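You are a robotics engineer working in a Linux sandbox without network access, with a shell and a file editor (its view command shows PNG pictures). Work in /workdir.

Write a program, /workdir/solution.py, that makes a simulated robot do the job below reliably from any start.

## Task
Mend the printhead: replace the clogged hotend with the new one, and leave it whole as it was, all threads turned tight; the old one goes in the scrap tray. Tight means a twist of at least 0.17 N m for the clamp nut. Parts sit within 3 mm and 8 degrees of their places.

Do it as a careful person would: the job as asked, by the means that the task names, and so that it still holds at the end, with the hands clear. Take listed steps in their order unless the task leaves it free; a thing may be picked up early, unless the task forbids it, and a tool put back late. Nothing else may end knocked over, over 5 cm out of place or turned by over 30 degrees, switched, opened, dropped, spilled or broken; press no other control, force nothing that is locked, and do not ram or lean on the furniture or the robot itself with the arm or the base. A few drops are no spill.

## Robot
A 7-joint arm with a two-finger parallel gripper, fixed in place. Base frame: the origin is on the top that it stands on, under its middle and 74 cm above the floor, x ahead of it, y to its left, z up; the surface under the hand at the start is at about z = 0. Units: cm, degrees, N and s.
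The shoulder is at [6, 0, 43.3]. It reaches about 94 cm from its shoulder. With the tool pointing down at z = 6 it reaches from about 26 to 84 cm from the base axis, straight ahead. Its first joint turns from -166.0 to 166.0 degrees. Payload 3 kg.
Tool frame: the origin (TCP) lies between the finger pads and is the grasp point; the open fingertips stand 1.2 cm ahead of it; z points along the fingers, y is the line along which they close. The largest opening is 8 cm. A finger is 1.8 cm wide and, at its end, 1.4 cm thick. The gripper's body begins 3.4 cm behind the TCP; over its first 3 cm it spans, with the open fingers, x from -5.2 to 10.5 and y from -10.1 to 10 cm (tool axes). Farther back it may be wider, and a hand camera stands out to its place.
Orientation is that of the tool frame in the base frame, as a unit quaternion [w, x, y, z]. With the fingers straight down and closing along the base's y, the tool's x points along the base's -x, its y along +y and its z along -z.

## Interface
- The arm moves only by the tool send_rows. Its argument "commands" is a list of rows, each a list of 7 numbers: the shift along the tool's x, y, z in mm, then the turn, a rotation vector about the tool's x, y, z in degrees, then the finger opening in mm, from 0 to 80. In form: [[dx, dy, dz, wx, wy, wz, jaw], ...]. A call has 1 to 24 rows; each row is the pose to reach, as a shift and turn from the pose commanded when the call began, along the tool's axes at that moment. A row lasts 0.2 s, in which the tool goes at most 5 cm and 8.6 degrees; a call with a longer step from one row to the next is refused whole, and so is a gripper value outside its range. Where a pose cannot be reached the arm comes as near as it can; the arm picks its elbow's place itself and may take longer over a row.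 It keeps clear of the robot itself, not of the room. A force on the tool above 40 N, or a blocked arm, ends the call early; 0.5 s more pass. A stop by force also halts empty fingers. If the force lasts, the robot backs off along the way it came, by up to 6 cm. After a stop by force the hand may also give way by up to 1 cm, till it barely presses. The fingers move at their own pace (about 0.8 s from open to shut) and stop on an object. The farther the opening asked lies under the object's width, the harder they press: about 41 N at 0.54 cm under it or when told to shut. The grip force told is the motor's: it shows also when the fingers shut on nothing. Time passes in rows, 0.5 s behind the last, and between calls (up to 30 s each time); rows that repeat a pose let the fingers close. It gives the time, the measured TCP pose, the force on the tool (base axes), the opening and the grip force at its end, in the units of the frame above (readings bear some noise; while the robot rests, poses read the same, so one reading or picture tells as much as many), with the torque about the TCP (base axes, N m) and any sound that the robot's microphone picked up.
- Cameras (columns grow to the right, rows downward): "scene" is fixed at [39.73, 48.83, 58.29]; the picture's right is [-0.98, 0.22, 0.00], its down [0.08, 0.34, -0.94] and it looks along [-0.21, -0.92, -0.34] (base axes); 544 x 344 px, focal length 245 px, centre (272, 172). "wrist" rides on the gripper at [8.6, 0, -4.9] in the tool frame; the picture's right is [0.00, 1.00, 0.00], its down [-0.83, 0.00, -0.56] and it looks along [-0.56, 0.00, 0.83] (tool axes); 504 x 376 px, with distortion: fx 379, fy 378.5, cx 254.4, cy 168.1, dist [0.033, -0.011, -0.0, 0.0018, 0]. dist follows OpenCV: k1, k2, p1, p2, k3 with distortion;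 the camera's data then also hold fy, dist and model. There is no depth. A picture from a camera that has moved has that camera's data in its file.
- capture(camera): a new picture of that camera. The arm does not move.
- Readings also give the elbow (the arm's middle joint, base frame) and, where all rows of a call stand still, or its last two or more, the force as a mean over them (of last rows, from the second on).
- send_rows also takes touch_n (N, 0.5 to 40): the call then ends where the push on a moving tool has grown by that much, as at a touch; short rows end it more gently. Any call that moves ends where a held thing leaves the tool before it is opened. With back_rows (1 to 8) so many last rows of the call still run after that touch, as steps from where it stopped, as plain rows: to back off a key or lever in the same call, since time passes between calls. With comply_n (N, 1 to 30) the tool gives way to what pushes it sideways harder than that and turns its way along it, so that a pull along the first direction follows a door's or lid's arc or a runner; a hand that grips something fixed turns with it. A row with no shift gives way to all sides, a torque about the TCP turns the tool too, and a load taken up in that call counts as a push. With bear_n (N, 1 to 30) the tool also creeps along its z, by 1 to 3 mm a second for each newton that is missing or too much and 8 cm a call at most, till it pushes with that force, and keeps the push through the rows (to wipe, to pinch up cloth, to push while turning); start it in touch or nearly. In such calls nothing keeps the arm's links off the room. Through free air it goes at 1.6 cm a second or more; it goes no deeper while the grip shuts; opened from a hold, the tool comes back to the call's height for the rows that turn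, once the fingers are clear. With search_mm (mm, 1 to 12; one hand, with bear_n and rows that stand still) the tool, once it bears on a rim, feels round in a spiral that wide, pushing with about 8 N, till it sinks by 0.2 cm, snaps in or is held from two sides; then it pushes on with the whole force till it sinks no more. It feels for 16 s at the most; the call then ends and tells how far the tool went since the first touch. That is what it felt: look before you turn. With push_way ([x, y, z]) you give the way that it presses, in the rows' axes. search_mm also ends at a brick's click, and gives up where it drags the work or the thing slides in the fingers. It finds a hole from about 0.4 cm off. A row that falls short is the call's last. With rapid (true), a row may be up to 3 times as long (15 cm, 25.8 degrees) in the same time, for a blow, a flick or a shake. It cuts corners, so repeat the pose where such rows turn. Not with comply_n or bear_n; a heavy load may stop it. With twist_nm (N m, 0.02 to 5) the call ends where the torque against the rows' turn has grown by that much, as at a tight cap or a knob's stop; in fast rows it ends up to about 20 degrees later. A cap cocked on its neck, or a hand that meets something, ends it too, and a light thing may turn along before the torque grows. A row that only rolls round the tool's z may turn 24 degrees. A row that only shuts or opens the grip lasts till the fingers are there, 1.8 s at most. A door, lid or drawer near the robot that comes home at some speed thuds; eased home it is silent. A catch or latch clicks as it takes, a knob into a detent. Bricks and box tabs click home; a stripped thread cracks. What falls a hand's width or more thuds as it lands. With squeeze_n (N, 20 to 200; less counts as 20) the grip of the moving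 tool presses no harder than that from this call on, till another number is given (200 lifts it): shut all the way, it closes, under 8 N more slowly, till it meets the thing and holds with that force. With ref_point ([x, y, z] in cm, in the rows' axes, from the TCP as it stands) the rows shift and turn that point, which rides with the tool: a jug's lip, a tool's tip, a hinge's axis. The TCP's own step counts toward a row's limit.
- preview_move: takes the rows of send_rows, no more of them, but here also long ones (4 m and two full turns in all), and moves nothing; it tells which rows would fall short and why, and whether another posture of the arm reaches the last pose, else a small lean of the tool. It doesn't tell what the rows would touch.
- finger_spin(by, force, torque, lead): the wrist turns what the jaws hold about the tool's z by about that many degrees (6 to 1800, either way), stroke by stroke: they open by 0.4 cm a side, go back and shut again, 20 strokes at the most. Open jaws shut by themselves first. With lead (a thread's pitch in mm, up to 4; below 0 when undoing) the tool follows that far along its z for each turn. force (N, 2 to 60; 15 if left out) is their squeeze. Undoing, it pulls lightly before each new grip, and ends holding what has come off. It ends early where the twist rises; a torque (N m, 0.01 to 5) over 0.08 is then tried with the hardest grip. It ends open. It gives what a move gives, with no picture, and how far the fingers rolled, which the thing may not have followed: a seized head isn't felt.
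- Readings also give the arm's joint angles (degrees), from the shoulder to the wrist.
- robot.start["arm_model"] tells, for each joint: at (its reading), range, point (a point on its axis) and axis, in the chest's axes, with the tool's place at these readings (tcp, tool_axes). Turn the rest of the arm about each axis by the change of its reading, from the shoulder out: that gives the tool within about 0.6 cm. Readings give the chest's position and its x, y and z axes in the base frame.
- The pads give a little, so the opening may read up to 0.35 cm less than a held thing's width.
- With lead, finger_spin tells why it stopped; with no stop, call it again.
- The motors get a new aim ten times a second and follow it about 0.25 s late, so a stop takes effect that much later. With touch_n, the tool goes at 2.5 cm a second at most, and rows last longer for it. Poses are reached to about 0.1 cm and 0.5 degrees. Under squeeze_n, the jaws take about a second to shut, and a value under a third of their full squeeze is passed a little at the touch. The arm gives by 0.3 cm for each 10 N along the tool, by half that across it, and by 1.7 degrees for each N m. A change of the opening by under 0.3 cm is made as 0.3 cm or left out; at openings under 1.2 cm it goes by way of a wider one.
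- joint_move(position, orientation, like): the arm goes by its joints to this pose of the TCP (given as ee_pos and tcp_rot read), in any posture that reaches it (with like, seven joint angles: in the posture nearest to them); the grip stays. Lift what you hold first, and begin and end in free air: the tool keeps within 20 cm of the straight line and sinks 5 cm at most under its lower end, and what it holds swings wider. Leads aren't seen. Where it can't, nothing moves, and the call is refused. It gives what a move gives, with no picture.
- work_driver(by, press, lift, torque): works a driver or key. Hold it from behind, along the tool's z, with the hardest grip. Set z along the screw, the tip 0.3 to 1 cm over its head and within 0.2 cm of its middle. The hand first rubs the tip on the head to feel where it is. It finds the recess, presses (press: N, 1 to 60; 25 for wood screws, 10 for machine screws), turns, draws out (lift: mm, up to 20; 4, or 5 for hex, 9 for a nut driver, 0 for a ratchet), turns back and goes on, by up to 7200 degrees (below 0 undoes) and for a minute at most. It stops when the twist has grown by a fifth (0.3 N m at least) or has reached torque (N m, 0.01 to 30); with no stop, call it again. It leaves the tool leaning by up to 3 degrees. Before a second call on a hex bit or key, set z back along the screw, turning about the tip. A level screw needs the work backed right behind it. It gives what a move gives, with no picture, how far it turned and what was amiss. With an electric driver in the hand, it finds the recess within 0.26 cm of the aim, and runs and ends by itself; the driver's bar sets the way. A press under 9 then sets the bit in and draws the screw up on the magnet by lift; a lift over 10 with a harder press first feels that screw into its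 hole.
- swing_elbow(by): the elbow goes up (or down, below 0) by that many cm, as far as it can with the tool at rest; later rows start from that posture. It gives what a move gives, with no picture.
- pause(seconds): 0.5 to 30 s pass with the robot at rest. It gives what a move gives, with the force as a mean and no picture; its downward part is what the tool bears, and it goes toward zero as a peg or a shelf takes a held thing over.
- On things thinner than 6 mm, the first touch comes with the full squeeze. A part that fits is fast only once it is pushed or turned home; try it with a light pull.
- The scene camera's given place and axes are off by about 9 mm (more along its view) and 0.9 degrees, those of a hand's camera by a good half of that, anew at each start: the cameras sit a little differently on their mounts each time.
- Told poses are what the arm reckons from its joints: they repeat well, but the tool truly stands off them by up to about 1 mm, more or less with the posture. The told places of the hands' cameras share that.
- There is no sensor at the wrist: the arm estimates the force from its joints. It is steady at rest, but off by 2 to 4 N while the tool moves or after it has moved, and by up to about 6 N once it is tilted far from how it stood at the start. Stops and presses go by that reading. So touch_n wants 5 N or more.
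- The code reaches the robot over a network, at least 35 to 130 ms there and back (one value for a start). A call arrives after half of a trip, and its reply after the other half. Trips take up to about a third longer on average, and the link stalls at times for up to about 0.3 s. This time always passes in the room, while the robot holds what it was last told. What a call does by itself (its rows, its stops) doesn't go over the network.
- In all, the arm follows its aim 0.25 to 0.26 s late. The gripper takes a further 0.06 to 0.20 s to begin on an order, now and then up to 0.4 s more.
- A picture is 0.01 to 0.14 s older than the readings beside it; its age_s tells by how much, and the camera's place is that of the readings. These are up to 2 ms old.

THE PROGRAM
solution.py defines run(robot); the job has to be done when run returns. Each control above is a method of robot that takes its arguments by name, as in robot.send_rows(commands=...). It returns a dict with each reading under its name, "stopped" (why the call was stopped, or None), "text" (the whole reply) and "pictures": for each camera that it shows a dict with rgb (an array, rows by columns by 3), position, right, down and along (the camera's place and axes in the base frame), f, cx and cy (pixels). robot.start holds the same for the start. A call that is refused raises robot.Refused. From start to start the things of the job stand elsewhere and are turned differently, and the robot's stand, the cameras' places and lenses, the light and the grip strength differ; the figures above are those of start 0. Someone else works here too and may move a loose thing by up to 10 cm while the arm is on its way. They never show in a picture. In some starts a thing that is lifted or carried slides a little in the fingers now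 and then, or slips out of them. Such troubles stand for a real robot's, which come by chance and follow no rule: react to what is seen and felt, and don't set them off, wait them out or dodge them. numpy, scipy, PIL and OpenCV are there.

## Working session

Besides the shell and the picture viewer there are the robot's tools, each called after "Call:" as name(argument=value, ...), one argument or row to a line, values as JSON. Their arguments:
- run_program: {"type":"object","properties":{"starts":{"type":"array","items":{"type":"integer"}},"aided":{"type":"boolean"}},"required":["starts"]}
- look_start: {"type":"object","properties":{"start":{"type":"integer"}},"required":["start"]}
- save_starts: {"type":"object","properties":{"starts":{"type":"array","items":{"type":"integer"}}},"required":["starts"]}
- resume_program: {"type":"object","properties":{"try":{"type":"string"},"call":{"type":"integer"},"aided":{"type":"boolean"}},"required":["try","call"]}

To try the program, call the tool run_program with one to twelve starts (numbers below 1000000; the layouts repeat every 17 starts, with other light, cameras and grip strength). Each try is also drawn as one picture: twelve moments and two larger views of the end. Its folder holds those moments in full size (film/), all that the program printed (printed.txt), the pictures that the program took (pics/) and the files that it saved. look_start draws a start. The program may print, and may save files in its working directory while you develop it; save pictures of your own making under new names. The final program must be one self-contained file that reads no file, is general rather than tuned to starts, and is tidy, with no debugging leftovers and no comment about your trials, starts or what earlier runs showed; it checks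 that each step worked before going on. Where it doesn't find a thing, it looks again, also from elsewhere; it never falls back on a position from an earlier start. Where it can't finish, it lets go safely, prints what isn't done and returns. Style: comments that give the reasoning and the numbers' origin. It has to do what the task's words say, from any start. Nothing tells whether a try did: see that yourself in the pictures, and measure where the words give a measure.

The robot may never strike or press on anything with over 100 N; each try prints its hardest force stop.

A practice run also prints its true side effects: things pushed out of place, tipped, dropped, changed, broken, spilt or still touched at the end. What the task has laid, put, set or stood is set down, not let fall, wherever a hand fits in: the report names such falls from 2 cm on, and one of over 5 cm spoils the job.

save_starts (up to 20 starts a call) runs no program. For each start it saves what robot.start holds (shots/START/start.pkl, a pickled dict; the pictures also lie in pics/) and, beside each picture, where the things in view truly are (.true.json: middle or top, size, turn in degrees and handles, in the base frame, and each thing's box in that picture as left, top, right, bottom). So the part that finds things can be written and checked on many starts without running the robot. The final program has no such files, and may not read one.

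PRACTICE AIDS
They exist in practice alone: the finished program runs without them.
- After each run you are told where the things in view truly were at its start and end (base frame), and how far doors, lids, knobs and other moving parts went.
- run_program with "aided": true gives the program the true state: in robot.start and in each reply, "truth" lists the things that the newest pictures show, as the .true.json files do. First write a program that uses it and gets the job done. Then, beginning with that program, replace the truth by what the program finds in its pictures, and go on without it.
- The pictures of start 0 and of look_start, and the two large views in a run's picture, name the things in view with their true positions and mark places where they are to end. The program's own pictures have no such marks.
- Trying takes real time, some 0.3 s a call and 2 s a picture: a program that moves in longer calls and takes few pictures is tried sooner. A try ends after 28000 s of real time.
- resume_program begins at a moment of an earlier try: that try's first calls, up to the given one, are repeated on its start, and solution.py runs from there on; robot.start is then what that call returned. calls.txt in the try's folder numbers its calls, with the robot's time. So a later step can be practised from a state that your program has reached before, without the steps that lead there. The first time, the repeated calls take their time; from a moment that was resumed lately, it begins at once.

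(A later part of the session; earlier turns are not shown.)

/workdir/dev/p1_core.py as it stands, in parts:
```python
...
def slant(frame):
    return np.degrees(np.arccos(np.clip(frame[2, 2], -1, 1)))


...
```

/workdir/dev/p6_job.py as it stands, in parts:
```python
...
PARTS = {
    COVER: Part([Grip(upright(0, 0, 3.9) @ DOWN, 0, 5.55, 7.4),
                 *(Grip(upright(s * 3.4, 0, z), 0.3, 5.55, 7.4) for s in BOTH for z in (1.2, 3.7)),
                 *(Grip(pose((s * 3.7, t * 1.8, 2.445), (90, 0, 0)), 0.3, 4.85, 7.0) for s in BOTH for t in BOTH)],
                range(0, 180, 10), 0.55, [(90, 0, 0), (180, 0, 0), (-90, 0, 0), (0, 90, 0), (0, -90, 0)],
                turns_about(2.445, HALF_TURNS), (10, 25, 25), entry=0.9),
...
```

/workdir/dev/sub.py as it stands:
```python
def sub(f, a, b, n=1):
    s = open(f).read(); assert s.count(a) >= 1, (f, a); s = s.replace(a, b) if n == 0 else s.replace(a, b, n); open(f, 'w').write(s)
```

Call:
run_program(
  starts=[124,125,126,127,128,129,130,131,132,133,134,135],
  aided=true,
)

```text
start 124: the program ran to its end; ended at 56 s after 25 calls; force stops 0; side effects: head cover is still touched; picture: runs/034_start124/film.png
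truly, at the start (base frame, cm): new hotend middle [44.7, 3.7, 1.1], turned -161.0 degrees; fan cover middle [54.4, 16.3, 5.1], turned -135.0 degrees; clogged hotend middle [53.3, 17.4, 3.3], turned -135.0 degrees; scrap tray top [76.4, 35.4, 0.4], turned -135.0 degrees; printhead leaflet middle [73.5, -4.3, 13.3], turned -126.0 degrees; test cube middle [50.2, -36.1, 1.3], turned -115.0 degrees; test cube middle [43.8, -38.2, 1.3], turned -70.0 degrees
truly, at the end (base frame, cm): fan cover middle [54.5, 16.2, 6.7], turned -135.0 degrees; clogged hotend middle [53.3, 17.4, 3.3], turned -135.0 degrees; scrap tray top [76.4, 35.4, 0.4], turned -135.0 degrees; printhead leaflet middle [73.5, -4.3, 13.3], turned -126.0 degrees; scrap tray middle [76.4, 35.4, 1.3], turned -135.0 degrees
plan ['remove:covf', 'install:barc']
survey [54.57 16.31] -134.91 new [ 15.8   2.    0.  -25.9] tray [ -28.7    2.2    0.  -179.8]
Traceback (most recent call last):
  File "solution.py", line 1883, in run
    try: _run(Counted(robot))
         ~~~~^^^^^^^^^^^^^^^^
  File "solution.py", line 1795, in run
    steps[0][1]()
    ~~~~~~~~~~~^^
  File "solution.py", line 1830, in g
    r = f(self, *a, **k)
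  File "solution.py", line 1666, in remove
    elif self.park():
         ~~~~~~~~~^^
  File "solution.py", line 1830, in g
    r = f(self, *a, **k)
  File "solution.py", line 1532, in park
    place = self.parking(name, rest)
  File "solution.py", line 1502, in parking
    tools = [place @ inv(self.in_hand)] + [place @ PARTS[name].hold] * (slant(rest) < 20)
                                          ~~~~~~~~~~~~~~~~~~~~~~~~~~~^~~~~~~~~~~~~~~~~~~~
TypeError: can't multiply sequence by non-int of type 'numpy.bool'

twist [22.8 23.7]

start 125: the program ran to its end; ended at 57 s after 27 calls; force stops 0; side effects: head cover is still touched; picture: runs/034_start125/film.png
truly, at the start (base frame, cm): new hotend middle [37.2, 5.8, 1.1], turned -117.0 degrees; fan cover middle [54.4, 16.3, 5.1], turned -135.0 degrees; clogged hotend middle [53.3, 17.4, 3.3], turned -135.0 degrees; scrap tray top [76.4, 35.4, 0.4], turned -135.0 degrees; printhead leaflet middle [65.6, -3.8, 13.3], turned -140.0 degrees
truly, at the end (base frame, cm): new hotend middle [37.2, 5.8, 1.1], turned -117.0 degrees; fan cover middle [54.5, 16.2, 6.7], turned -135.0 degrees; clogged hotend middle [53.3, 17.4, 3.3], turned -135.0 degrees; scrap tray top [76.4, 35.4, 0.4], turned -135.0 degrees; printhead leaflet middle [65.6, -3.8, 13.3], turned -140.0 degrees; scrap tray middle [76.4, 35.4, 1.3], turned -135.0 degrees
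plan ['remove:nutc', 'install:nutc']
survey [54.43 16.24] -134.76 new [19.6 -4.8  0.  18. ] tray [ -28.7    2.1    0.  -179.8]
Traceback (most recent call last):
  File "solution.py", line 1883, in run
    try: _run(Counted(robot))
         ~~~~^^^^^^^^^^^^^^^^
  File "solution.py", line 1795, in run
    steps[0][1]()
    ~~~~~~~~~~~^^
  File "solution.py", line 1830, in g
    r = f(self, *a, **k)
  File "solution.py", line 1666, in remove
    elif self.park():
         ~~~~~~~~~^^
  File "solution.py", line 1830, in g
    r = f(self, *a, **k)
  File "solution.py", line 1532, in park
    place = self.parking(name, rest)
  File "solution.py", line 1502, in parking
    tools = [place @ inv(self.in_hand)] + [place @ PARTS[name].hold] * (slant(rest) < 20)
                                          ~~~~~~~~~~~~~~~~~~~~~~~~~~~^~~~~~~~~~~~~~~~~~~~
TypeError: can't multiply sequence by non-int of type 'numpy.bool'

twist [34.2 33.7]

start 126: the program ran to its end; ended at 53 s after 24 calls; force stops 0; side effects: head cover is still touched; picture: runs/034_start126/film.png
truly, at the start (base frame, cm): new hotend middle [43.7, 12.0, 1.1], turned -122.0 degrees; fan cover middle [58.0, 19.8, 5.1], turned -135.0 degrees; clogged hotend middle [56.8, 21.0, 3.3], turned -135.0 degrees; scrap tray top [79.9, 38.9, 0.4], turned -135.0 degrees
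truly, at the end (base frame, cm): new hotend middle [43.7, 12.0, 1.1], turned -122.0 degrees; fan cover middle [58.0, 19.8, 6.7], turned -135.0 degrees; printhead leaflet middle [74.5, 0.4, 13.3], turned -149.0 degrees; scrap tray middle [79.9, 38.9, 1.3], turned -135.0 degrees
plan ['install:hotn', 'remove:hotc']
survey [57.93 19.85] -134.78 new [15.6 -4.5  0.  13.5] tray [ -28.7    2.1    0.  -180. ]
Traceback (most recent call last):
  File "solution.py", line 1883, in run
    try: _run(Counted(robot))
         ~~~~^^^^^^^^^^^^^^^^
  File "solution.py", line 1795, in run
    steps[0][1]()
    ~~~~~~~~~~~^^
  File "solution.py", line 1830, in g
    r = f(self, *a, **k)
  File "solution.py", line 1666, in remove
    elif self.park():
         ~~~~~~~~~^^
  File "solution.py", line 1830, in g
    r = f(self, *a, **k)
  File "solution.py", line 1532, in park
    place = self.parking(name, rest)
  File "solution.py", line 1502, in parking
    tools = [place @ inv(self.in_hand)] + [place @ PARTS[name].hold] * (slant(rest) < 20)
                                          ~~~~~~~~~~~~~~~~~~~~~~~~~~~^~~~~~~~~~~~~~~~~~~~
TypeError: can't multiply sequence by non-int of type 'numpy.bool'

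twist [22.4 27.4]

start 127: the program crashed; ended at 19 s after 8 calls; force stops 0; side effects: none; picture: runs/034_start127/film.png
truly, at the start (base frame, cm): new hotend middle [28.2, -31.0, 1.1], turned 155.0 degrees; fan cover middle [50.0, -22.0, 5.1], turned 180.0 degrees; scrap tray top [79.0, -24.0, 0.4], turned 180.0 degrees
truly, at the end (base frame, cm): new hotend middle [28.2, -31.0, 1.1], turned 155.0 degrees; fan cover middle [50.0, -22.0, 5.1], turned 180.0 degrees; scrap tray top [79.0, -24.0, 0.4], turned 180.0 degrees
plan ['remove:covf', 'install:nutc']
  REACH survey/go [-10.76, 30.72, 37.97] [162.1, -42.5, -42.9, 156.1, -31.5, 61.8, 26.6] ["out of reach, approached as far as the arm can: row 8 (row 8: the arm would meet the robot's body; short by 1.3 cm and 2.0 degrees)"]
Stopped, because the arm can't reach where it should go. Not done: find the things; take out the fan cover; take out the clamp nut; take out the clamp bar; take out the clogged hotend; put in the new hotend; put in the clamp bar; put in the clamp nut; put in the fan cover.
Traceback (most recent call last):
  File "solution.py", line 1916, in run
    def run(robot): _run2(Dropper(robot))
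                    ~~~~~^^^^^^^^^^^^^^^^
  File "solution.py", line 1885, in run
    finally: say('twist', np.abs([p['joints'] for p in SHOTS]).max(0)[[2, 4]]); pickle.dump(SHOTS, open('shots.pkl', 'wb'))
                          ~~~~~~~~~~~~~~~~~~~~~~~~~~~~~~~~~~~~~~~~^^^
ValueError: zero-size array to reduction operation maximum which has no identity

start 128: the program ran to its end; ended at 57 s after 30 calls; force stops 0; side effects: head cover is still touched; picture: runs/034_start128/film.png
truly, at the start (base frame, cm): new hotend middle [35.0, -9.3, 1.1], turned -163.0 degrees; fan cover middle [47.4, 9.2, 5.1], turned -135.0 degrees; clogged hotend middle [46.2, 10.4, 3.3], turned -135.0 degrees; scrap tray top [69.3, 28.3, 0.4], turned -135.0 degrees
truly, at the end (base frame, cm): fan cover middle [47.4, 9.2, 6.8], turned -135.0 degrees; clogged hotend middle [46.2, 10.4, 3.3], turned -135.0 degrees; scrap tray top [69.3, 28.3, 0.4], turned -135.0 degrees; printhead leaflet middle [58.7, -12.8, 13.3], turned -130.0 degrees; scrap tray middle [69.3, 28.3, 1.3], turned -135.0 degrees
plan ['remove:barc', 'install:covf']
survey [47.34  9.21] -134.95 new [ 21.8   4.4   0.  -28.1] tray [ -28.9    2.1    0.  -179.9]
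Traceback (most recent call last):
  File "solution.py", line 1883, in run
    try: _run(Counted(robot))
         ~~~~^^^^^^^^^^^^^^^^
  File "solution.py", line 1795, in run
    steps[0][1]()
    ~~~~~~~~~~~^^
  File "solution.py", line 1830, in g
    r = f(self, *a, **k)
  File "solution.py", line 1666, in remove
    elif self.park():
         ~~~~~~~~~^^
  File "solution.py", line 1830, in g
    r = f(self, *a, **k)
  File "solution.py", line 1532, in park
    place = self.parking(name, rest)
  File "solution.py", line 1502, in parking
    tools = [place @ inv(self.in_hand)] + [place @ PARTS[name].hold] * (slant(rest) < 20)
                                          ~~~~~~~~~~~~~~~~~~~~~~~~~~~^~~~~~~~~~~~~~~~~~~~
TypeError: can't multiply sequence by non-int of type 'numpy.bool'

twist [29.8 32.1]

start 129: the program ran to its end; ended at 61 s after 29 calls; force stops 0; side effects: head cover is still touched; picture: runs/034_start129/film.png
truly, at the start (base frame, cm): new hotend middle [28.4, 4.9, 1.1], turned -155.0 degrees; fan cover middle [47.4, 9.2, 5.1], turned -135.0 degrees; clogged hotend middle [46.2, 10.4, 3.3], turned -135.0 degrees; scrap tray top [69.3, 28.3, 0.4], turned -135.0 degrees; printhead leaflet middle [62.9, -6.8, 13.3], turned -138.0 degrees
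truly, at the end (base frame, cm): new hotend middle [28.4, 4.9, 1.1], turned -155.0 degrees; fan cover middle [47.4, 9.1, 6.7], turned -135.0 degrees; clogged hotend middle [46.2, 10.4, 3.3], turned -135.0 degrees; scrap tray top [69.3, 28.3, 0.4], turned -135.0 degrees; printhead leaflet middle [62.9, -6.8, 13.3], turned -138.0 degrees; scrap tray middle [69.3, 28.3, 1.3], turned -135.0 degrees
plan ['remove:nutc', 'remove:covf']
survey [47.38  9.2 ] -134.93 new [ 16.5 -10.4   0.  -20.1] tray [-28.9   2.1   0.  180. ]
Traceback (most recent call last):
  File "solution.py", line 1883, in run
    try: _run(Counted(robot))
         ~~~~^^^^^^^^^^^^^^^^
  File "solution.py", line 1795, in run
    steps[0][1]()
    ~~~~~~~~~~~^^
  File "solution.py", line 1830, in g
    r = f(self, *a, **k)
  File "solution.py", line 1666, in remove
    elif self.park():
         ~~~~~~~~~^^
  File "solution.py", line 1830, in g
    r = f(self, *a, **k)
  File "solution.py", line 1532, in park
    place = self.parking(name, rest)
  File "solution.py", line 1502, in parking
    tools = [place @ inv(self.in_hand)] + [place @ PARTS[name].hold] * (slant(rest) < 20)
                                          ~~~~~~~~~~~~~~~~~~~~~~~~~~~^~~~~~~~~~~~~~~~~~~~
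TypeError: can't multiply sequence by non-int of type 'numpy.bool'

twist [32.3 26.8]

start 130: the program ran to its end; ended at 60 s after 29 calls; force stops 0; side effects: head cover is still touched; picture: runs/034_start130/film.png
truly, at the start (base frame, cm): new hotend middle [11.2, -30.4, 1.1], turned 172.0 degrees; fan cover middle [16.3, -47.4, 5.1], turned 135.0 degrees; clogged hotend middle [17.4, -46.2, 3.3], turned 135.0 degrees; scrap tray top [35.4, -69.3, 0.4], turned 135.0 degrees; scrap tray middle [35.4, -69.3, 1.3], turned 135.0 degrees; printhead leaflet middle [-2.0, -74.3, 13.3], turned 134.0 degrees
truly, at the end (base frame, cm): new hotend middle [11.2, -30.4, 1.1], turned 172.0 degrees; fan cover middle [16.2, -47.4, 6.8], turned 135.0 degrees; scrap tray top [35.4, -69.3, 0.4], turned 135.0 degrees; scrap tray middle [35.4, -69.3, 1.3], turned 135.0 degrees; printhead leaflet middle [-2.0, -74.3, 13.3], turned 134.0 degrees
plan ['remove:nutc', 'install:nutc']
survey [ 16.26 -47.38] 135.15 new [15.6 -8.5  0.  37. ] tray [-28.7   2.1   0.    0.5]
Traceback (most recent call last):
  File "solution.py", line 1883, in run
    try: _run(Counted(robot))
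         ~~~~^^^^^^^^^^^^^^^^
  File "solution.py", line 1795, in run
    steps[0][1]()
    ~~~~~~~~~~~^^
  File "solution.py", line 1830, in g
    r = f(self, *a, **k)
  File "solution.py", line 1666, in remove
    elif self.park():
         ~~~~~~~~~^^
  File "solution.py", line 1830, in g
    r = f(self, *a, **k)
  File "solution.py", line 1532, in park
    place = self.parking(name, rest)
  File "solution.py", line 1502, in parking
    tools = [place @ inv(self.in_hand)] + [place @ PARTS[name].hold] * (slant(rest) < 20)
                                          ~~~~~~~~~~~~~~~~~~~~~~~~~~~^~~~~~~~~~~~~~~~~~~~
TypeError: can't multiply sequence by non-int of type 'numpy.bool'

twist [31.5 21.7]

start 131: the program ran to its end; ended at 55 s after 25 calls; force stops 0; side effects: head cover is still touched; picture: runs/034_start131/film.png
truly, at the start (base frame, cm): new hotend middle [3.2, -33.1, 1.1], turned 125.0 degrees; fan cover middle [9.2, -47.4, 5.1], turned 135.0 degrees; clogged hotend middle [10.4, -46.2, 3.3], turned 135.0 degrees; scrap tray top [28.3, -69.3, 0.4], turned 135.0 degrees; printhead leaflet middle [-1.8, -72.7, 13.3], turned 151.0 degrees; test cube middle [-43.1, -43.1, 1.3], turned 155.0 degrees; test cube middle [-45.3, -36.8, 1.3], turned -160.0 degrees
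truly, at the end (base frame, cm): fan cover middle [9.2, -47.3, 6.7], turned 135.0 degrees; clogged hotend middle [10.4, -46.2, 3.3], turned 135.0 degrees; scrap tray top [28.3, -69.3, 0.4], turned 135.0 degrees; printhead leaflet middle [-1.8, -72.7, 13.3], turned 151.0 degrees; scrap tray middle [28.3, -69.3, 1.3], turned 135.0 degrees
plan ['remove:nutc', 'install:barc']
survey [  9.18 -47.28] 135.11 new [ 14.4  -5.9   0.  -10.1] tray [-28.7   2.1   0.    0.4]
Traceback (most recent call last):
  File "solution.py", line 1883, in run
    try: _run(Counted(robot))
         ~~~~^^^^^^^^^^^^^^^^
  File "solution.py", line 1795, in run
    steps[0][1]()
    ~~~~~~~~~~~^^
  File "solution.py", line 1830, in g
    r = f(self, *a, **k)
  File "solution.py", line 1666, in remove
    elif self.park():
         ~~~~~~~~~^^
  File "solution.py", line 1830, in g
    r = f(self, *a, **k)
  File "solution.py", line 1532, in park
    place = self.parking(name, rest)
  File "solution.py", line 1502, in parking
    tools = [place @ inv(self.in_hand)] + [place @ PARTS[name].hold] * (slant(rest) < 20)
                                          ~~~~~~~~~~~~~~~~~~~~~~~~~~~^~~~~~~~~~~~~~~~~~~~
TypeError: can't multiply sequence by non-int of type 'numpy.bool'

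twist [29.  34.3]

start 132: the program ran to its end; ended at 52 s after 25 calls; force stops 0; side effects: head cover is still touched; picture: runs/034_start132/film.png
truly, at the start (base frame, cm): new hotend middle [35.8, 24.2, 1.1], turned -80.0 degrees; fan cover middle [32.0, 45.0, 5.1], turned -90.0 degrees; clogged hotend middle [30.4, 45.0, 3.3], turned -90.0 degrees; scrap tray top [34.0, 74.0, 0.4], turned -90.0 degrees; printhead leaflet middle [60.9, 48.5, 13.3], turned -95.0 degrees; test cube middle [66.0, 5.0, 1.3], turned -70.0 degrees; test cube middle [63.0, -1.0, 1.3], turned -25.0 degrees
truly, at the end (base frame, cm): fan cover middle [32.0, 45.0, 6.7], turned -90.0 degrees; scrap tray top [34.0, 74.0, 0.4], turned -90.0 degrees; printhead leaflet middle [60.9, 48.5, 13.3], turned -95.0 degrees; scrap tray middle [34.0, 74.0, 1.3], turned -90.0 degrees
plan ['remove:nutc', 'install:covf']
survey [31.96 45.04] -89.68 new [20.8  3.9  0.   9.8] tray [ -28.7    2.2    0.  -179.8]
Traceback (most recent call last):
  File "solution.py", line 1883, in run
    try: _run(Counted(robot))
         ~~~~^^^^^^^^^^^^^^^^
  File "solution.py", line 1795, in run
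    steps[0][1]()
    ~~~~~~~~~~~^^
  File "solution.py", line 1830, in g
    r = f(self, *a, **k)
  File "solution.py", line 1666, in remove
    elif self.park():
         ~~~~~~~~~^^
  File "solution.py", line 1830, in g
    r = f(self, *a, **k)
  File "solution.py", line 1532, in park
    place = self.parking(name, rest)
  File "solution.py", line 1502, in parking
    tools = [place @ inv(self.in_hand)] + [place @ PARTS[name].hold] * (slant(rest) < 20)
                                          ~~~~~~~~~~~~~~~~~~~~~~~~~~~^~~~~~~~~~~~~~~~~~~~
TypeError: can't multiply sequence by non-int of type 'numpy.bool'

twist [21.9 23.3]

start 133: the program ran to its end; ended at 54 s after 24 calls; force stops 0; side effects: head cover is still touched; picture: runs/034_start133/film.png
truly, at the start (base frame, cm): new hotend middle [17.1, 42.3, 1.1], turned -56.0 degrees; fan cover middle [32.0, 50.0, 5.1], turned -90.0 degrees; clogged hotend middle [30.4, 50.0, 3.3], turned -90.0 degrees; scrap tray top [34.0, 79.0, 0.4], turned -90.0 degrees; printhead leaflet middle [60.8, 46.8, 13.3], turned -86.0 degrees
truly, at the end (base frame, cm): new hotend middle [17.1, 42.3, 1.1], turned -56.0 degrees; fan cover middle [32.0, 50.0, 6.7], turned -90.0 degrees; clogged hotend middle [30.4, 50.0, 3.3], turned -90.0 degrees; scrap tray top [34.0, 79.0, 0.4], turned -90.0 degrees; printhead leaflet middle [60.8, 46.8, 13.3], turned -86.0 degrees; scrap tray middle [34.0, 79.0, 1.3], turned -90.0 degrees
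plan ['install:covf', 'remove:barc']
survey [32.07 50.12] -90.04 new [  7.7 -14.8   0.   34.7] tray [ -28.7    2.2    0.  -179.7]
Traceback (most recent call last):
  File "solution.py", line 1883, in run
    try: _run(Counted(robot))
         ~~~~^^^^^^^^^^^^^^^^
  File "solution.py", line 1795, in run
    steps[0][1]()
    ~~~~~~~~~~~^^
  File "solution.py", line 1830, in g
    r = f(self, *a, **k)
  File "solution.py", line 1666, in remove
    elif self.park():
         ~~~~~~~~~^^
  File "solution.py", line 1830, in g
    r = f(self, *a, **k)
  File "solution.py", line 1532, in park
    place = self.parking(name, rest)
  File "solution.py", line 1502, in parking
    tools = [place @ inv(self.in_hand)] + [place @ PARTS[name].hold] * (slant(rest) < 20)
                                          ~~~~~~~~~~~~~~~~~~~~~~~~~~~^~~~~~~~~~~~~~~~~~~~
TypeError: can't multiply sequence by non-int of type 'numpy.bool'

twist [23.2 27.9]

start 134: the program ran to its end; ended at 58 s after 29 calls; force stops 0; side effects: head cover is still touched; picture: runs/034_start134/film.png
truly, at the start (base frame, cm): new hotend middle [22.4, -22.8, 1.1], turned 166.0 degrees; fan cover middle [40.0, -27.0, 5.1], turned 180.0 degrees; scrap tray top [69.0, -29.0, 0.4], turned 180.0 degrees; printhead leaflet middle [44.9, -56.9, 13.3], turned 173.0 degrees; test cube middle [0.0, -61.0, 1.3], turned -160.0 degrees; test cube middle [-6.0, -58.0, 1.3], turned -115.0 degrees
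truly, at the end (base frame, cm): new hotend middle [22.4, -22.8, 1.1], turned 166.0 degrees; fan cover middle [40.0, -27.0, 6.7], turned -180.0 degrees; scrap tray top [69.0, -29.0, 0.4], turned 180.0 degrees; printhead leaflet middle [44.9, -56.9, 13.3], turned 173.0 degrees; scrap tray middle [69.0, -29.0, 1.3], turned 180.0 degrees
plan ['install:barc', 'remove:nutc']
survey [ 39.97 -26.94] 179.95 new [ 17.6  -4.1   0.  -13.8] tray [-28.6   2.1   0.    0.2]
Traceback (most recent call last):
  File "solution.py", line 1883, in run
    try: _run(Counted(robot))
         ~~~~^^^^^^^^^^^^^^^^
  File "solution.py", line 1795, in run
    steps[0][1]()
    ~~~~~~~~~~~^^
  File "solution.py", line 1830, in g
    r = f(self, *a, **k)
  File "solution.py", line 1666, in remove
    elif self.park():
         ~~~~~~~~~^^
  File "solution.py", line 1830, in g
    r = f(self, *a, **k)
  File "solution.py", line 1532, in park
    place = self.parking(name, rest)
  File "solution.py", line 1502, in parking
    tools = [place @ inv(self.in_hand)] + [place @ PARTS[name].hold] * (slant(rest) < 20)
                                          ~~~~~~~~~~~~~~~~~~~~~~~~~~~^~~~~~~~~~~~~~~~~~~~
TypeError: can't multiply sequence by non-int of type 'numpy.bool'

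twist [41.8 29.4]

start 135: the program ran to its end; ended at 57 s after 24 calls; force stops 0; side effects: head cover is still touched; picture: runs/034_start135/film.png
truly, at the start (base frame, cm): new hotend middle [49.5, 9.4, 1.1], turned -159.0 degrees; fan cover middle [61.5, 16.3, 5.1], turned -135.0 degrees; clogged hotend middle [60.3, 17.4, 3.3], turned -135.0 degrees; scrap tray top [83.4, 35.4, 0.4], turned -135.0 degrees
truly, at the end (base frame, cm): new hotend middle [49.5, 9.4, 1.1], turned -159.0 degrees; fan cover middle [61.5, 16.3, 6.7], turned -135.0 degrees; printhead leaflet middle [82.1, 1.6, 13.3], turned -147.0 degrees
plan ['install:covf', 'install:hotn']
survey [61.53 16.32] -135.12 new [ 13.4  -3.7   0.  -24.2] tray [-28.6   2.1   0.  180. ]
Traceback (most recent call last):
  File "solution.py", line 1883, in run
    try: _run(Counted(robot))
         ~~~~^^^^^^^^^^^^^^^^
  File "solution.py", line 1795, in run
    steps[0][1]()
    ~~~~~~~~~~~^^
  File "solution.py", line 1830, in g
    r = f(self, *a, **k)
  File "solution.py", line 1666, in remove
    elif self.park():
         ~~~~~~~~~^^
  File "solution.py", line 1830, in g
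    r = f(self, *a, **k)
  File "solution.py", line 1532, in park
    place = self.parking(name, rest)
  File "solution.py", line 1502, in parking
    tools = [place @ inv(self.in_hand)] + [place @ PARTS[name].hold] * (slant(rest) < 20)
                                          ~~~~~~~~~~~~~~~~~~~~~~~~~~~^~~~~~~~~~~~~~~~~~~~
TypeError: can't multiply sequence by non-int of type 'numpy.bool'

twist [21.  24.9]
```

```bash
cd /workdir/dev; cat > ed.py <<'E'
from sub import sub
sub('p7_job.py','''[place @ PARTS[name].hold] * (slant(rest) < 20)''','''([place @ PARTS[name].hold] if slant(rest) < 20 else [])''')
E
python3 ed.py; grep -n '\] \* (' p*.py; ls ../runs/034_start127/pics ../runs/034_start127/; ls ../shots | tr '\n' ' '
```

```text
p6_job.py:254:                        - 20 * twin[2, 2] * (name not in (COVER, NUT)), twin) for trust, twin in choices)[0]
p7_job.py:8:    return pose(off[:3, 3] * (1, 0, 1), (0, np.degrees(np.arctan2(off[0, 2], off[2, 2])), 0)) @ inv(pinch)
p7_job.py:418:        for height in [5] * (name == COVER) + [part.entry + 0.5]:
../runs/034_start127/:
calls.txt
film
film.png
pics
printed.txt
solution.py

../runs/034_start127/pics:
000_scene.json
000_scene.png
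000_wrist.json
000_wrist.png
0 1 10 11 12 13 14 15 16 2 3 4 5 6 7 8 9 
```

Call:
save_starts(
  starts=[127,200,201,202,203,204,205,206,207,208,209,210,211,212,213,214,215,216,217,218],
)

```text
shots/127: start.pkl, pics/000_scene.true.json, pics/000_wrist.true.json
shots/200: start.pkl, pics/000_scene.true.json, pics/000_wrist.true.json
shots/201: start.pkl, pics/000_scene.true.json, pics/000_wrist.true.json
shots/202: start.pkl, pics/000_scene.true.json, pics/000_wrist.true.json
shots/203: start.pkl, pics/000_scene.true.json, pics/000_wrist.true.json
shots/204: start.pkl, pics/000_scene.true.json, pics/000_wrist.true.json
shots/205: start.pkl, pics/000_scene.true.json, pics/000_wrist.true.json
shots/206: start.pkl, pics/000_scene.true.json, pics/000_wrist.true.json
shots/207: start.pkl, pics/000_scene.true.json, pics/000_wrist.true.json
shots/208: start.pkl, pics/000_scene.true.json, pics/000_wrist.true.json
shots/209: start.pkl, pics/000_scene.true.json, pics/000_wrist.true.json
shots/210: start.pkl, pics/000_scene.true.json, pics/000_wrist.true.json
shots/211: start.pkl, pics/000_scene.true.json, pics/000_wrist.true.json
shots/212: start.pkl, pics/000_scene.true.json, pics/000_wrist.true.json
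shots/213: start.pkl, pics/000_scene.true.json, pics/000_wrist.true.json
shots/214: start.pkl, pics/000_scene.true.json, pics/000_wrist.true.json
shots/215: start.pkl, pics/000_scene.true.json, pics/000_wrist.true.json
shots/216: start.pkl, pics/000_scene.true.json, pics/000_wrist.true.json
shots/217: start.pkl, pics/000_scene.true.json, pics/000_wrist.true.json
shots/218: start.pkl, pics/000_scene.true.json, pics/000_wrist.true.json
```

```bash
cd /workdir/dev && wc -l p*_*.py && cat p1_core.py p2_things.py
```

```text
  181 p1_core.py
   96 p2_things.py
  348 p3_view.py
  181 p4_arm.py
   76 p5_bench.py
  391 p6_job.py
  527 p7_job.py
 1800 total
from collections import namedtuple
from contextlib import suppress
from functools import partial
from itertools import cycle, product

import cv2
import numpy as np
from scipy.spatial.transform import Rotation

# ------------------------------------------------------------------- poses
# A pose is a 4 x 4 matrix. Lengths are in cm and angles in degrees.

UP = np.array([0.0, 0.0, 1.0])


def pose(shift=(0, 0, 0), turn=(0, 0, 0)):
    """The pose with this shift and this rotation vector."""
    out = np.eye(4)
    out[:3, :3] = Rotation.from_rotvec(turn, degrees=True).as_matrix()
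    out[:3, 3] = shift
    return out


def upright(x=0.0, y=0.0, z=0.0, yaw=0.0):
    return pose((x, y, z), (0, 0, yaw))


def raised(frame, by):
    return upright(z=by) @ frame


def inv(frame):
    return np.linalg.inv(frame)


def carry(frame, points):
    """Points given in a frame, in that frame's parent."""
    return np.asarray(points, float) @ frame[:3, :3].T + frame[:3, 3]


def turn_of(frame):
    return Rotation.from_matrix(frame[:3, :3]).as_rotvec(degrees=True)


def yaw_of(frame):
    return np.degrees(np.arctan2(frame[1, 0], frame[0, 0]))


def slant(frame):
    return np.degrees(np.arccos(np.clip(frame[2, 2], -1, 1)))


def wrap(angle):
    return (angle + 180) % 360 - 180


def norm(vectors):
    return np.linalg.norm(vectors, axis=-1)


def unit(vectors):
    return vectors / np.maximum(norm(vectors), 1e-9)[..., None]


def ranked(choices):
    """The things of these (cost, thing) pairs, the cheapest first."""
    return [thing for _, thing in sorted(choices, key=lambda choice: choice[0])]


# ------------------------------------------------------------------ shapes


class Prism:
    """A convex solid: an outline (anticlockwise) drawn from `low` to `high` along its z.

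    `colour` names the colour class of its skin, if it has a dependable one.
    `weight` tells how much its edges count; with 0 it only hides other things.
    """

    def __init__(self, outline, low, high, colour=None, frame=np.eye(4), taper=1.0, weight=1.0):
        outline = np.asarray(outline, float)
        middle = outline.mean(0)
        self.foot = carry(frame, np.c_[outline, np.full(len(outline), low)])
        self.top = carry(frame, np.c_[middle + taper * (outline - middle), np.full(len(outline), high)])
        self.corners = np.vstack([self.foot, self.top])
        self.sides = unit(np.cross(np.roll(self.foot, -1, 0) - self.foot, self.top - self.foot))
        self.axis = frame[:3, 2]
        self.normals = np.vstack([self.sides, self.axis, -self.axis])
        self.offsets = (self.normals * np.vstack([self.foot, self.top[0], self.foot[0]])).sum(1)
        self.colour, self.weight = colour, weight

    def edges(self):
        """Each edge as start, end and the normals of the two faces that meet in it."""
        for i in range(len(self.foot)):
            yield self.foot[i - 1], self.foot[i], self.sides[i - 1], -self.axis
            yield self.top[i - 1], self.top[i], self.sides[i - 1], self.axis
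            yield self.foot[i], self.top[i], self.sides[i - 1], self.sides[i]

    def skin(self, count, rng):
        """Points spread evenly over the faces, with the faces' normals."""
        after = np.roll(np.arange(len(self.foot)), -1)
        foot, top, n = self.foot, self.top, len(self.foot)
        corners = np.concatenate([
            np.stack([foot, foot[after], top], 1), np.stack([top, foot[after], top[after]], 1),
            np.stack([top, top[after], np.tile(top.mean(0), (n, 1))], 1),
            np.stack([foot, foot[after], np.tile(foot.mean(0), (n, 1))], 1)])
        normals = np.vstack([self.sides, self.sides, np.tile(self.axis, (n, 1)), np.tile(-self.axis, (n, 1))])
        area = norm(np.cross(corners[:, 1] - corners[:, 0], corners[:, 2] - corners[:, 0])) / 2
        pick = rng.choice(len(area), int(count * area.sum()) + 1, p=area / area.sum())
        mix = rng.dirichlet(np.ones(3), len(pick))
        return (corners[pick] * mix[..., None]).sum(1), normals[pick]

    def depth(self, points):
        """How deep the points lie within it; below 0 they are outside."""
        return (self.offsets - points @ self.normals.T).min(1)

    def hides(self, points, eye):
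        """Which points it hides from the eye. It is shrunk by 0.3 mm, so as to spare its own rim."""
        inside = (self.offsets - 0.03)[:, None] - self.normals @ points.T
        rate = self.normals @ (eye - points).T + 1e-9
        reach = inside / rate  # The share of the way to the eye at which each face is passed.
        return np.where(rate < 0, reach, 0).max(0) < np.where(rate > 0, reach, 1).min(0)


def ring(radius, x=0.0, y=0.0, corners=28):
    angle = np.arange(corners) * 2 * np.pi / corners
    return np.c_[x + radius * np.cos(angle), y + radius * np.sin(angle)]


def oblong(x0, x1, y0, y1):
    (x0, x1), (y0, y1) = sorted((x0, x1)), sorted((y0, y1))
    return [(x0, y0), (x1, y0), (x1, y1), (x0, y1)]


class Shape:
    """A thing's looks: convex solids, and marks (outline, frame) drawn on the face that the frame's z stands on.

    Edges are kept as points, `spacing` apart; there are none within a `gap`, which is a solid too.
    """

    def __init__(self, solids, marks=(), spacing=0.2, gap=None):
        self.solids = solids
        edges = [(*edge, solid.weight) for solid in solids if solid.weight for edge in solid.edges()]
        for outline, frame in marks:
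            line, face = carry(frame, np.c_[outline, np.zeros(len(outline))]), frame[:3, 2]
            edges += [(line[i - 1], line[i], face, face, 1.0) for i in range(len(line))]
        rows = []
        for start, end, one, other, weight in edges:
            count = max(1, round(norm(end - start) / spacing))
            # The facets of a round side make no crease; they show only as the outline.
            crease = one is other or one @ other < 0.8
            rows += [np.r_[start + (end - start) * (k + 0.5) / count, unit(end - start), one, other, crease, weight]
                     for k in range(count)]
        rows = np.array(rows).reshape(-1, 14)
        if gap:
            rows = rows[gap.depth(rows[:, :3]) < 0]
        self.points, self.ways, self.one, self.other = (rows[:, k:k + 3] for k in (0, 3, 6, 9))
        self.crease, self.weights = rows[:, 12] > 0, rows[:, 13]
        self.corners = np.vstack([solid.corners for solid in solids])
        self.middle, self.size = (self.corners.min(0) + self.corners.max(0)) / 2, norm(np.ptp(self.corners, axis=0))
        self.centres = np.array([solid.corners.mean(0) for solid in solids])
        self.radii = np.array([norm(solid.corners - solid.corners.mean(0)).max() for solid in solids])
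        rng = np.random.default_rng(0)
        patches = [(*solid.skin(0.4 / spacing ** 2, rng), solid.colour) for solid in solids if solid.colour]
        self.skin = np.vstack([points for points, _, _ in patches] + [np.empty((0, 3))])
        self.skin_normals = np.vstack([normals for _, normals, _ in patches] + [np.empty((0, 3))])
        self.skin_colours = np.array([colour for points, _, colour in patches for _ in points])

    def depth(self, place, points):
        local = carry(inv(place), points)
        return np.max([solid.depth(local) for solid in self.solids], axis=0)

    def hides(self, place, points, eye):
        """Which points it hides from the eye. Only solids whose surrounding ball is in the way are asked."""
        local, eye = carry(inv(place), points), carry(inv(place), eye)
        to_balls = self.centres - eye
        near = (to_balls ** 2).sum(1)[:, None] - (to_balls @ unit(local - eye).T) ** 2 < self.radii[:, None] ** 2
        hidden = np.zeros(len(points), bool)
        for k in np.flatnonzero(near.any(1)):
            hidden[near[k]] |= self.solids[k].hides(local[near[k]], eye)
        return hidden


# ------------------------------------------------------------------ things
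# All sizes were measured on the parts, in close pictures from several sides. Each frame has its origin
# under the part's middle, so that a part rests on the bench at z = 0. In the head's frame the nozzle
# points along -y and the motor stands at +y.

ALONG_Y = pose(turn=(-90, 0, 0))
BOTH = (-1, 1)


def head_parts():
    w, c = 2.083, 1.59
    motor = np.array([(c, -w), (w, -c), (w, c), (c, w), (-c, w), (-w, c), (-w, -c), (-c, -w)]) + (0, 7.095)
    solids = [Prism(oblong(-7.47, 7.47, -6.98, 10.47), 0, 0.55, "grey"),  # plate
              Prism(oblong(-5.34, 5.34, -3.54, 9.33), 0.55, 2.09, "orange"),  # carriage
              Prism(oblong(-1.54, 1.54, -4.58, -3.54), 0.55, 2.09, "orange"),  # rest for the heater block
              Prism(motor, 2.2, 4.42), Prism(ring(0.806, 0, 7.095), 4.42, 6.2, weight=0),
              Prism(ring(0.3, 2.6, 1, 12), 4.1, 6.2), Prism(ring(0.3, -2.6, 1, 12), 4.1, 5.3)]  # stud, post
    for s in BOTH:
        solids += [Prism(oblong(s * 1.31, s * 3.68, 0.3, 1.69), 2.2, 4.1, "orange"),  # pillar
                   Prism(oblong(s * 4.65, s * 5.3, -2.9, 2.9), 2.2, 3.1, "orange", weight=0)]  # guides for the cover
        solids += [Prism(oblong(s * 3.0, s * 4.6, t * 2.85, t * 3.4), 2.2, 3.1, "orange", weight=0) for t in BOTH]
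    marks = [(ring(0.806), upright(0, 7.095, 6.2))]
    marks += [(ring(0.232, corners=12), upright(s * 1.548, 7.095 + t * 1.548, 4.42)) for s in BOTH for t in BOTH]
    marks += [(ring(0.157, corners=8), upright(s * 6.6, y, 0.81)) for s in BOTH for y in (-6.0, 9.48)]
    return solids, marks


def cover_parts(z=0.0):
    screws = [(s * 1.602, t * 1.602) for s in BOTH for t in BOTH]
    solids = [Prism(oblong(-4.58, 4.58, -2.76, 2.76), z, z + 4.89, "black"),
              Prism(ring(1.95), z + 4.89, z + 5.72, weight=0)]  # fan
    solids += [Prism(ring(0.33, x, y, 8), z + 4.89, z + 5.9, weight=0) for x, y in screws]
    marks = [(ring(0.773), upright(z=z + 5.74))] + [(ring(0.264, corners=12), upright(*at, z + 5.92)) for at in screws]
    # The open underside, and the notch and vents in the wall on the nozzle's side, tell how it lies after a fall.
    front = pose((0, -2.76, z), (90, 0, 0))
    marks += [(oblong(-4.32, 4.32, -2.5, 2.5), pose((0, 0, z), (180, 0, 0))), (oblong(-1.3, 1.3, 0, 2.6), front)]
    marks += [(oblong(s * 1.95, s * 4.05, 1.38 + 0.61 * k, 1.63 + 0.61 * k), front) for s in BOTH for k in (0, 2, 4)]
    return solids, marks


def hotend_solids(block):
    """Nozzle, heater block, neck, fins, collar, groove and collar, one after the other along y.

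    The fins count for little: they blur into one from afar, and match one pitch off nearly as well.
    """
    def piece(outline, start, end, colour=None, **more):
        return Prism(outline, start, end, colour, upright(z=1.1) @ ALONG_Y, **more)

    return [piece(ring(0.06, corners=12), -3.34, -2.84, taper=6.4), piece(ring(0.386, corners=12), -2.84, -2.53),
            piece(oblong(-1.054, 1.054, -1.054, 1.054), -2.53, -1.39, block),
            piece(ring(0.2, corners=12), -1.39, -0.769), piece(ring(0.6), -0.769, 1.93, weight=0),
            *(piece(ring(1.047, corners=20), -0.769 + 0.321 * k, -0.641 + 0.321 * k, "grey", weight=0.2)
              for k in range(9)),
            piece(ring(0.806), 1.93, 2.338), piece(ring(0.606), 2.338, 2.923), piece(ring(0.806), 2.923, 3.262)]


def tray_parts():
    """Only its outline counts, round the rim and round the foot: the inner edges are red on red."""
    def rim(x, y, cut=0.5):
        half = np.array([(x - cut, -y), (x, cut - y), (x, y - cut), (x - cut, y)])
        return np.vstack([half, -half])

    solids = [Prism(oblong(-5.8, 5.8, -5.3, 5.3), 0, 0.4, "red", weight=0)]
    for s in BOTH:
        solids += [Prism(oblong(-6.3, 6.3, s * 5.3, s * 5.8), 0, 2.6, "red", weight=0),
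                   Prism(oblong(s * 5.8, s * 6.3, -5.3, 5.3), 0, 2.6, "red", weight=0)]
    return solids, [(rim(6.3, 5.8), upright(z=2.6)), (rim(6.08, 5.58), upright())]


def fingers(opening):
    """The fingers in the tool's frame, drawn a little large: they serve to leave out what they hide."""
    gap = opening / 2
    return Shape([Prism(oblong(-x, x, s * (gap + inner), s * (gap + outer)), -3.4, tip, weight=0)
                  for s in BOTH for x, inner, outer, tip in ((1.0, -0.05, 1.6, 1.3), (1.2, 0.5, 2.3, 0.2))])


HEAD, COVER, NUT, BAR, OLD, NEW, TRAY = ("printhead", "fan cover", "clamp nut", "clamp bar",
                                         "clogged hotend", "new hotend", "scrap tray")
SHAPES = {
    HEAD: Shape(*head_parts(), spacing=0.4),
    COVER: Shape(*cover_parts(), spacing=0.3, gap=Prism(oblong(-1.3, 1.3, -3, -2), -0.1, 0.1)),  # The notch is open.
    NUT: Shape([Prism(ring(1.224, corners=40), 0.39, 1.39, "brass"), Prism(ring(0.6), 0, 0.39)],
               [(ring(0.319), upright(z=1.4)), (ring(0.319), pose(turn=(180, 0, 0)))], 0.15),
    BAR: Shape([Prism(oblong(-1.87, 1.87, -0.634, 0.634), 0, 1, "grey")]
               + [Prism(ring(0.762, s * 2.6), 0, 1) for s in BOTH],
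               [(ring(0.452, s * 2.6), face) for s in BOTH for face in (upright(z=1), pose(turn=(180, 0, 0)))], 0.15),
    OLD: Shape(hotend_solids("burnt"), spacing=0.15),
    NEW: Shape(hotend_solids("sock"), spacing=0.15),
    TRAY: Shape(*tray_parts(), spacing=0.4),
}
SHUT_HEAD = Shape(*(a + b for a, b in zip(head_parts(), cover_parts(2.2))), spacing=0.4)
# Where the parts sit in the head. A hotend's groove, 2.63 from its middle, lies between the pillars.
SEATS = {COVER: upright(0, 0, 2.2), NUT: upright(2.6, 1, 5.1), BAR: upright(0, 1, 4.1),
         OLD: upright(0, -1.67, 2.2), NEW: upright(0, -1.67, 2.2)}
```

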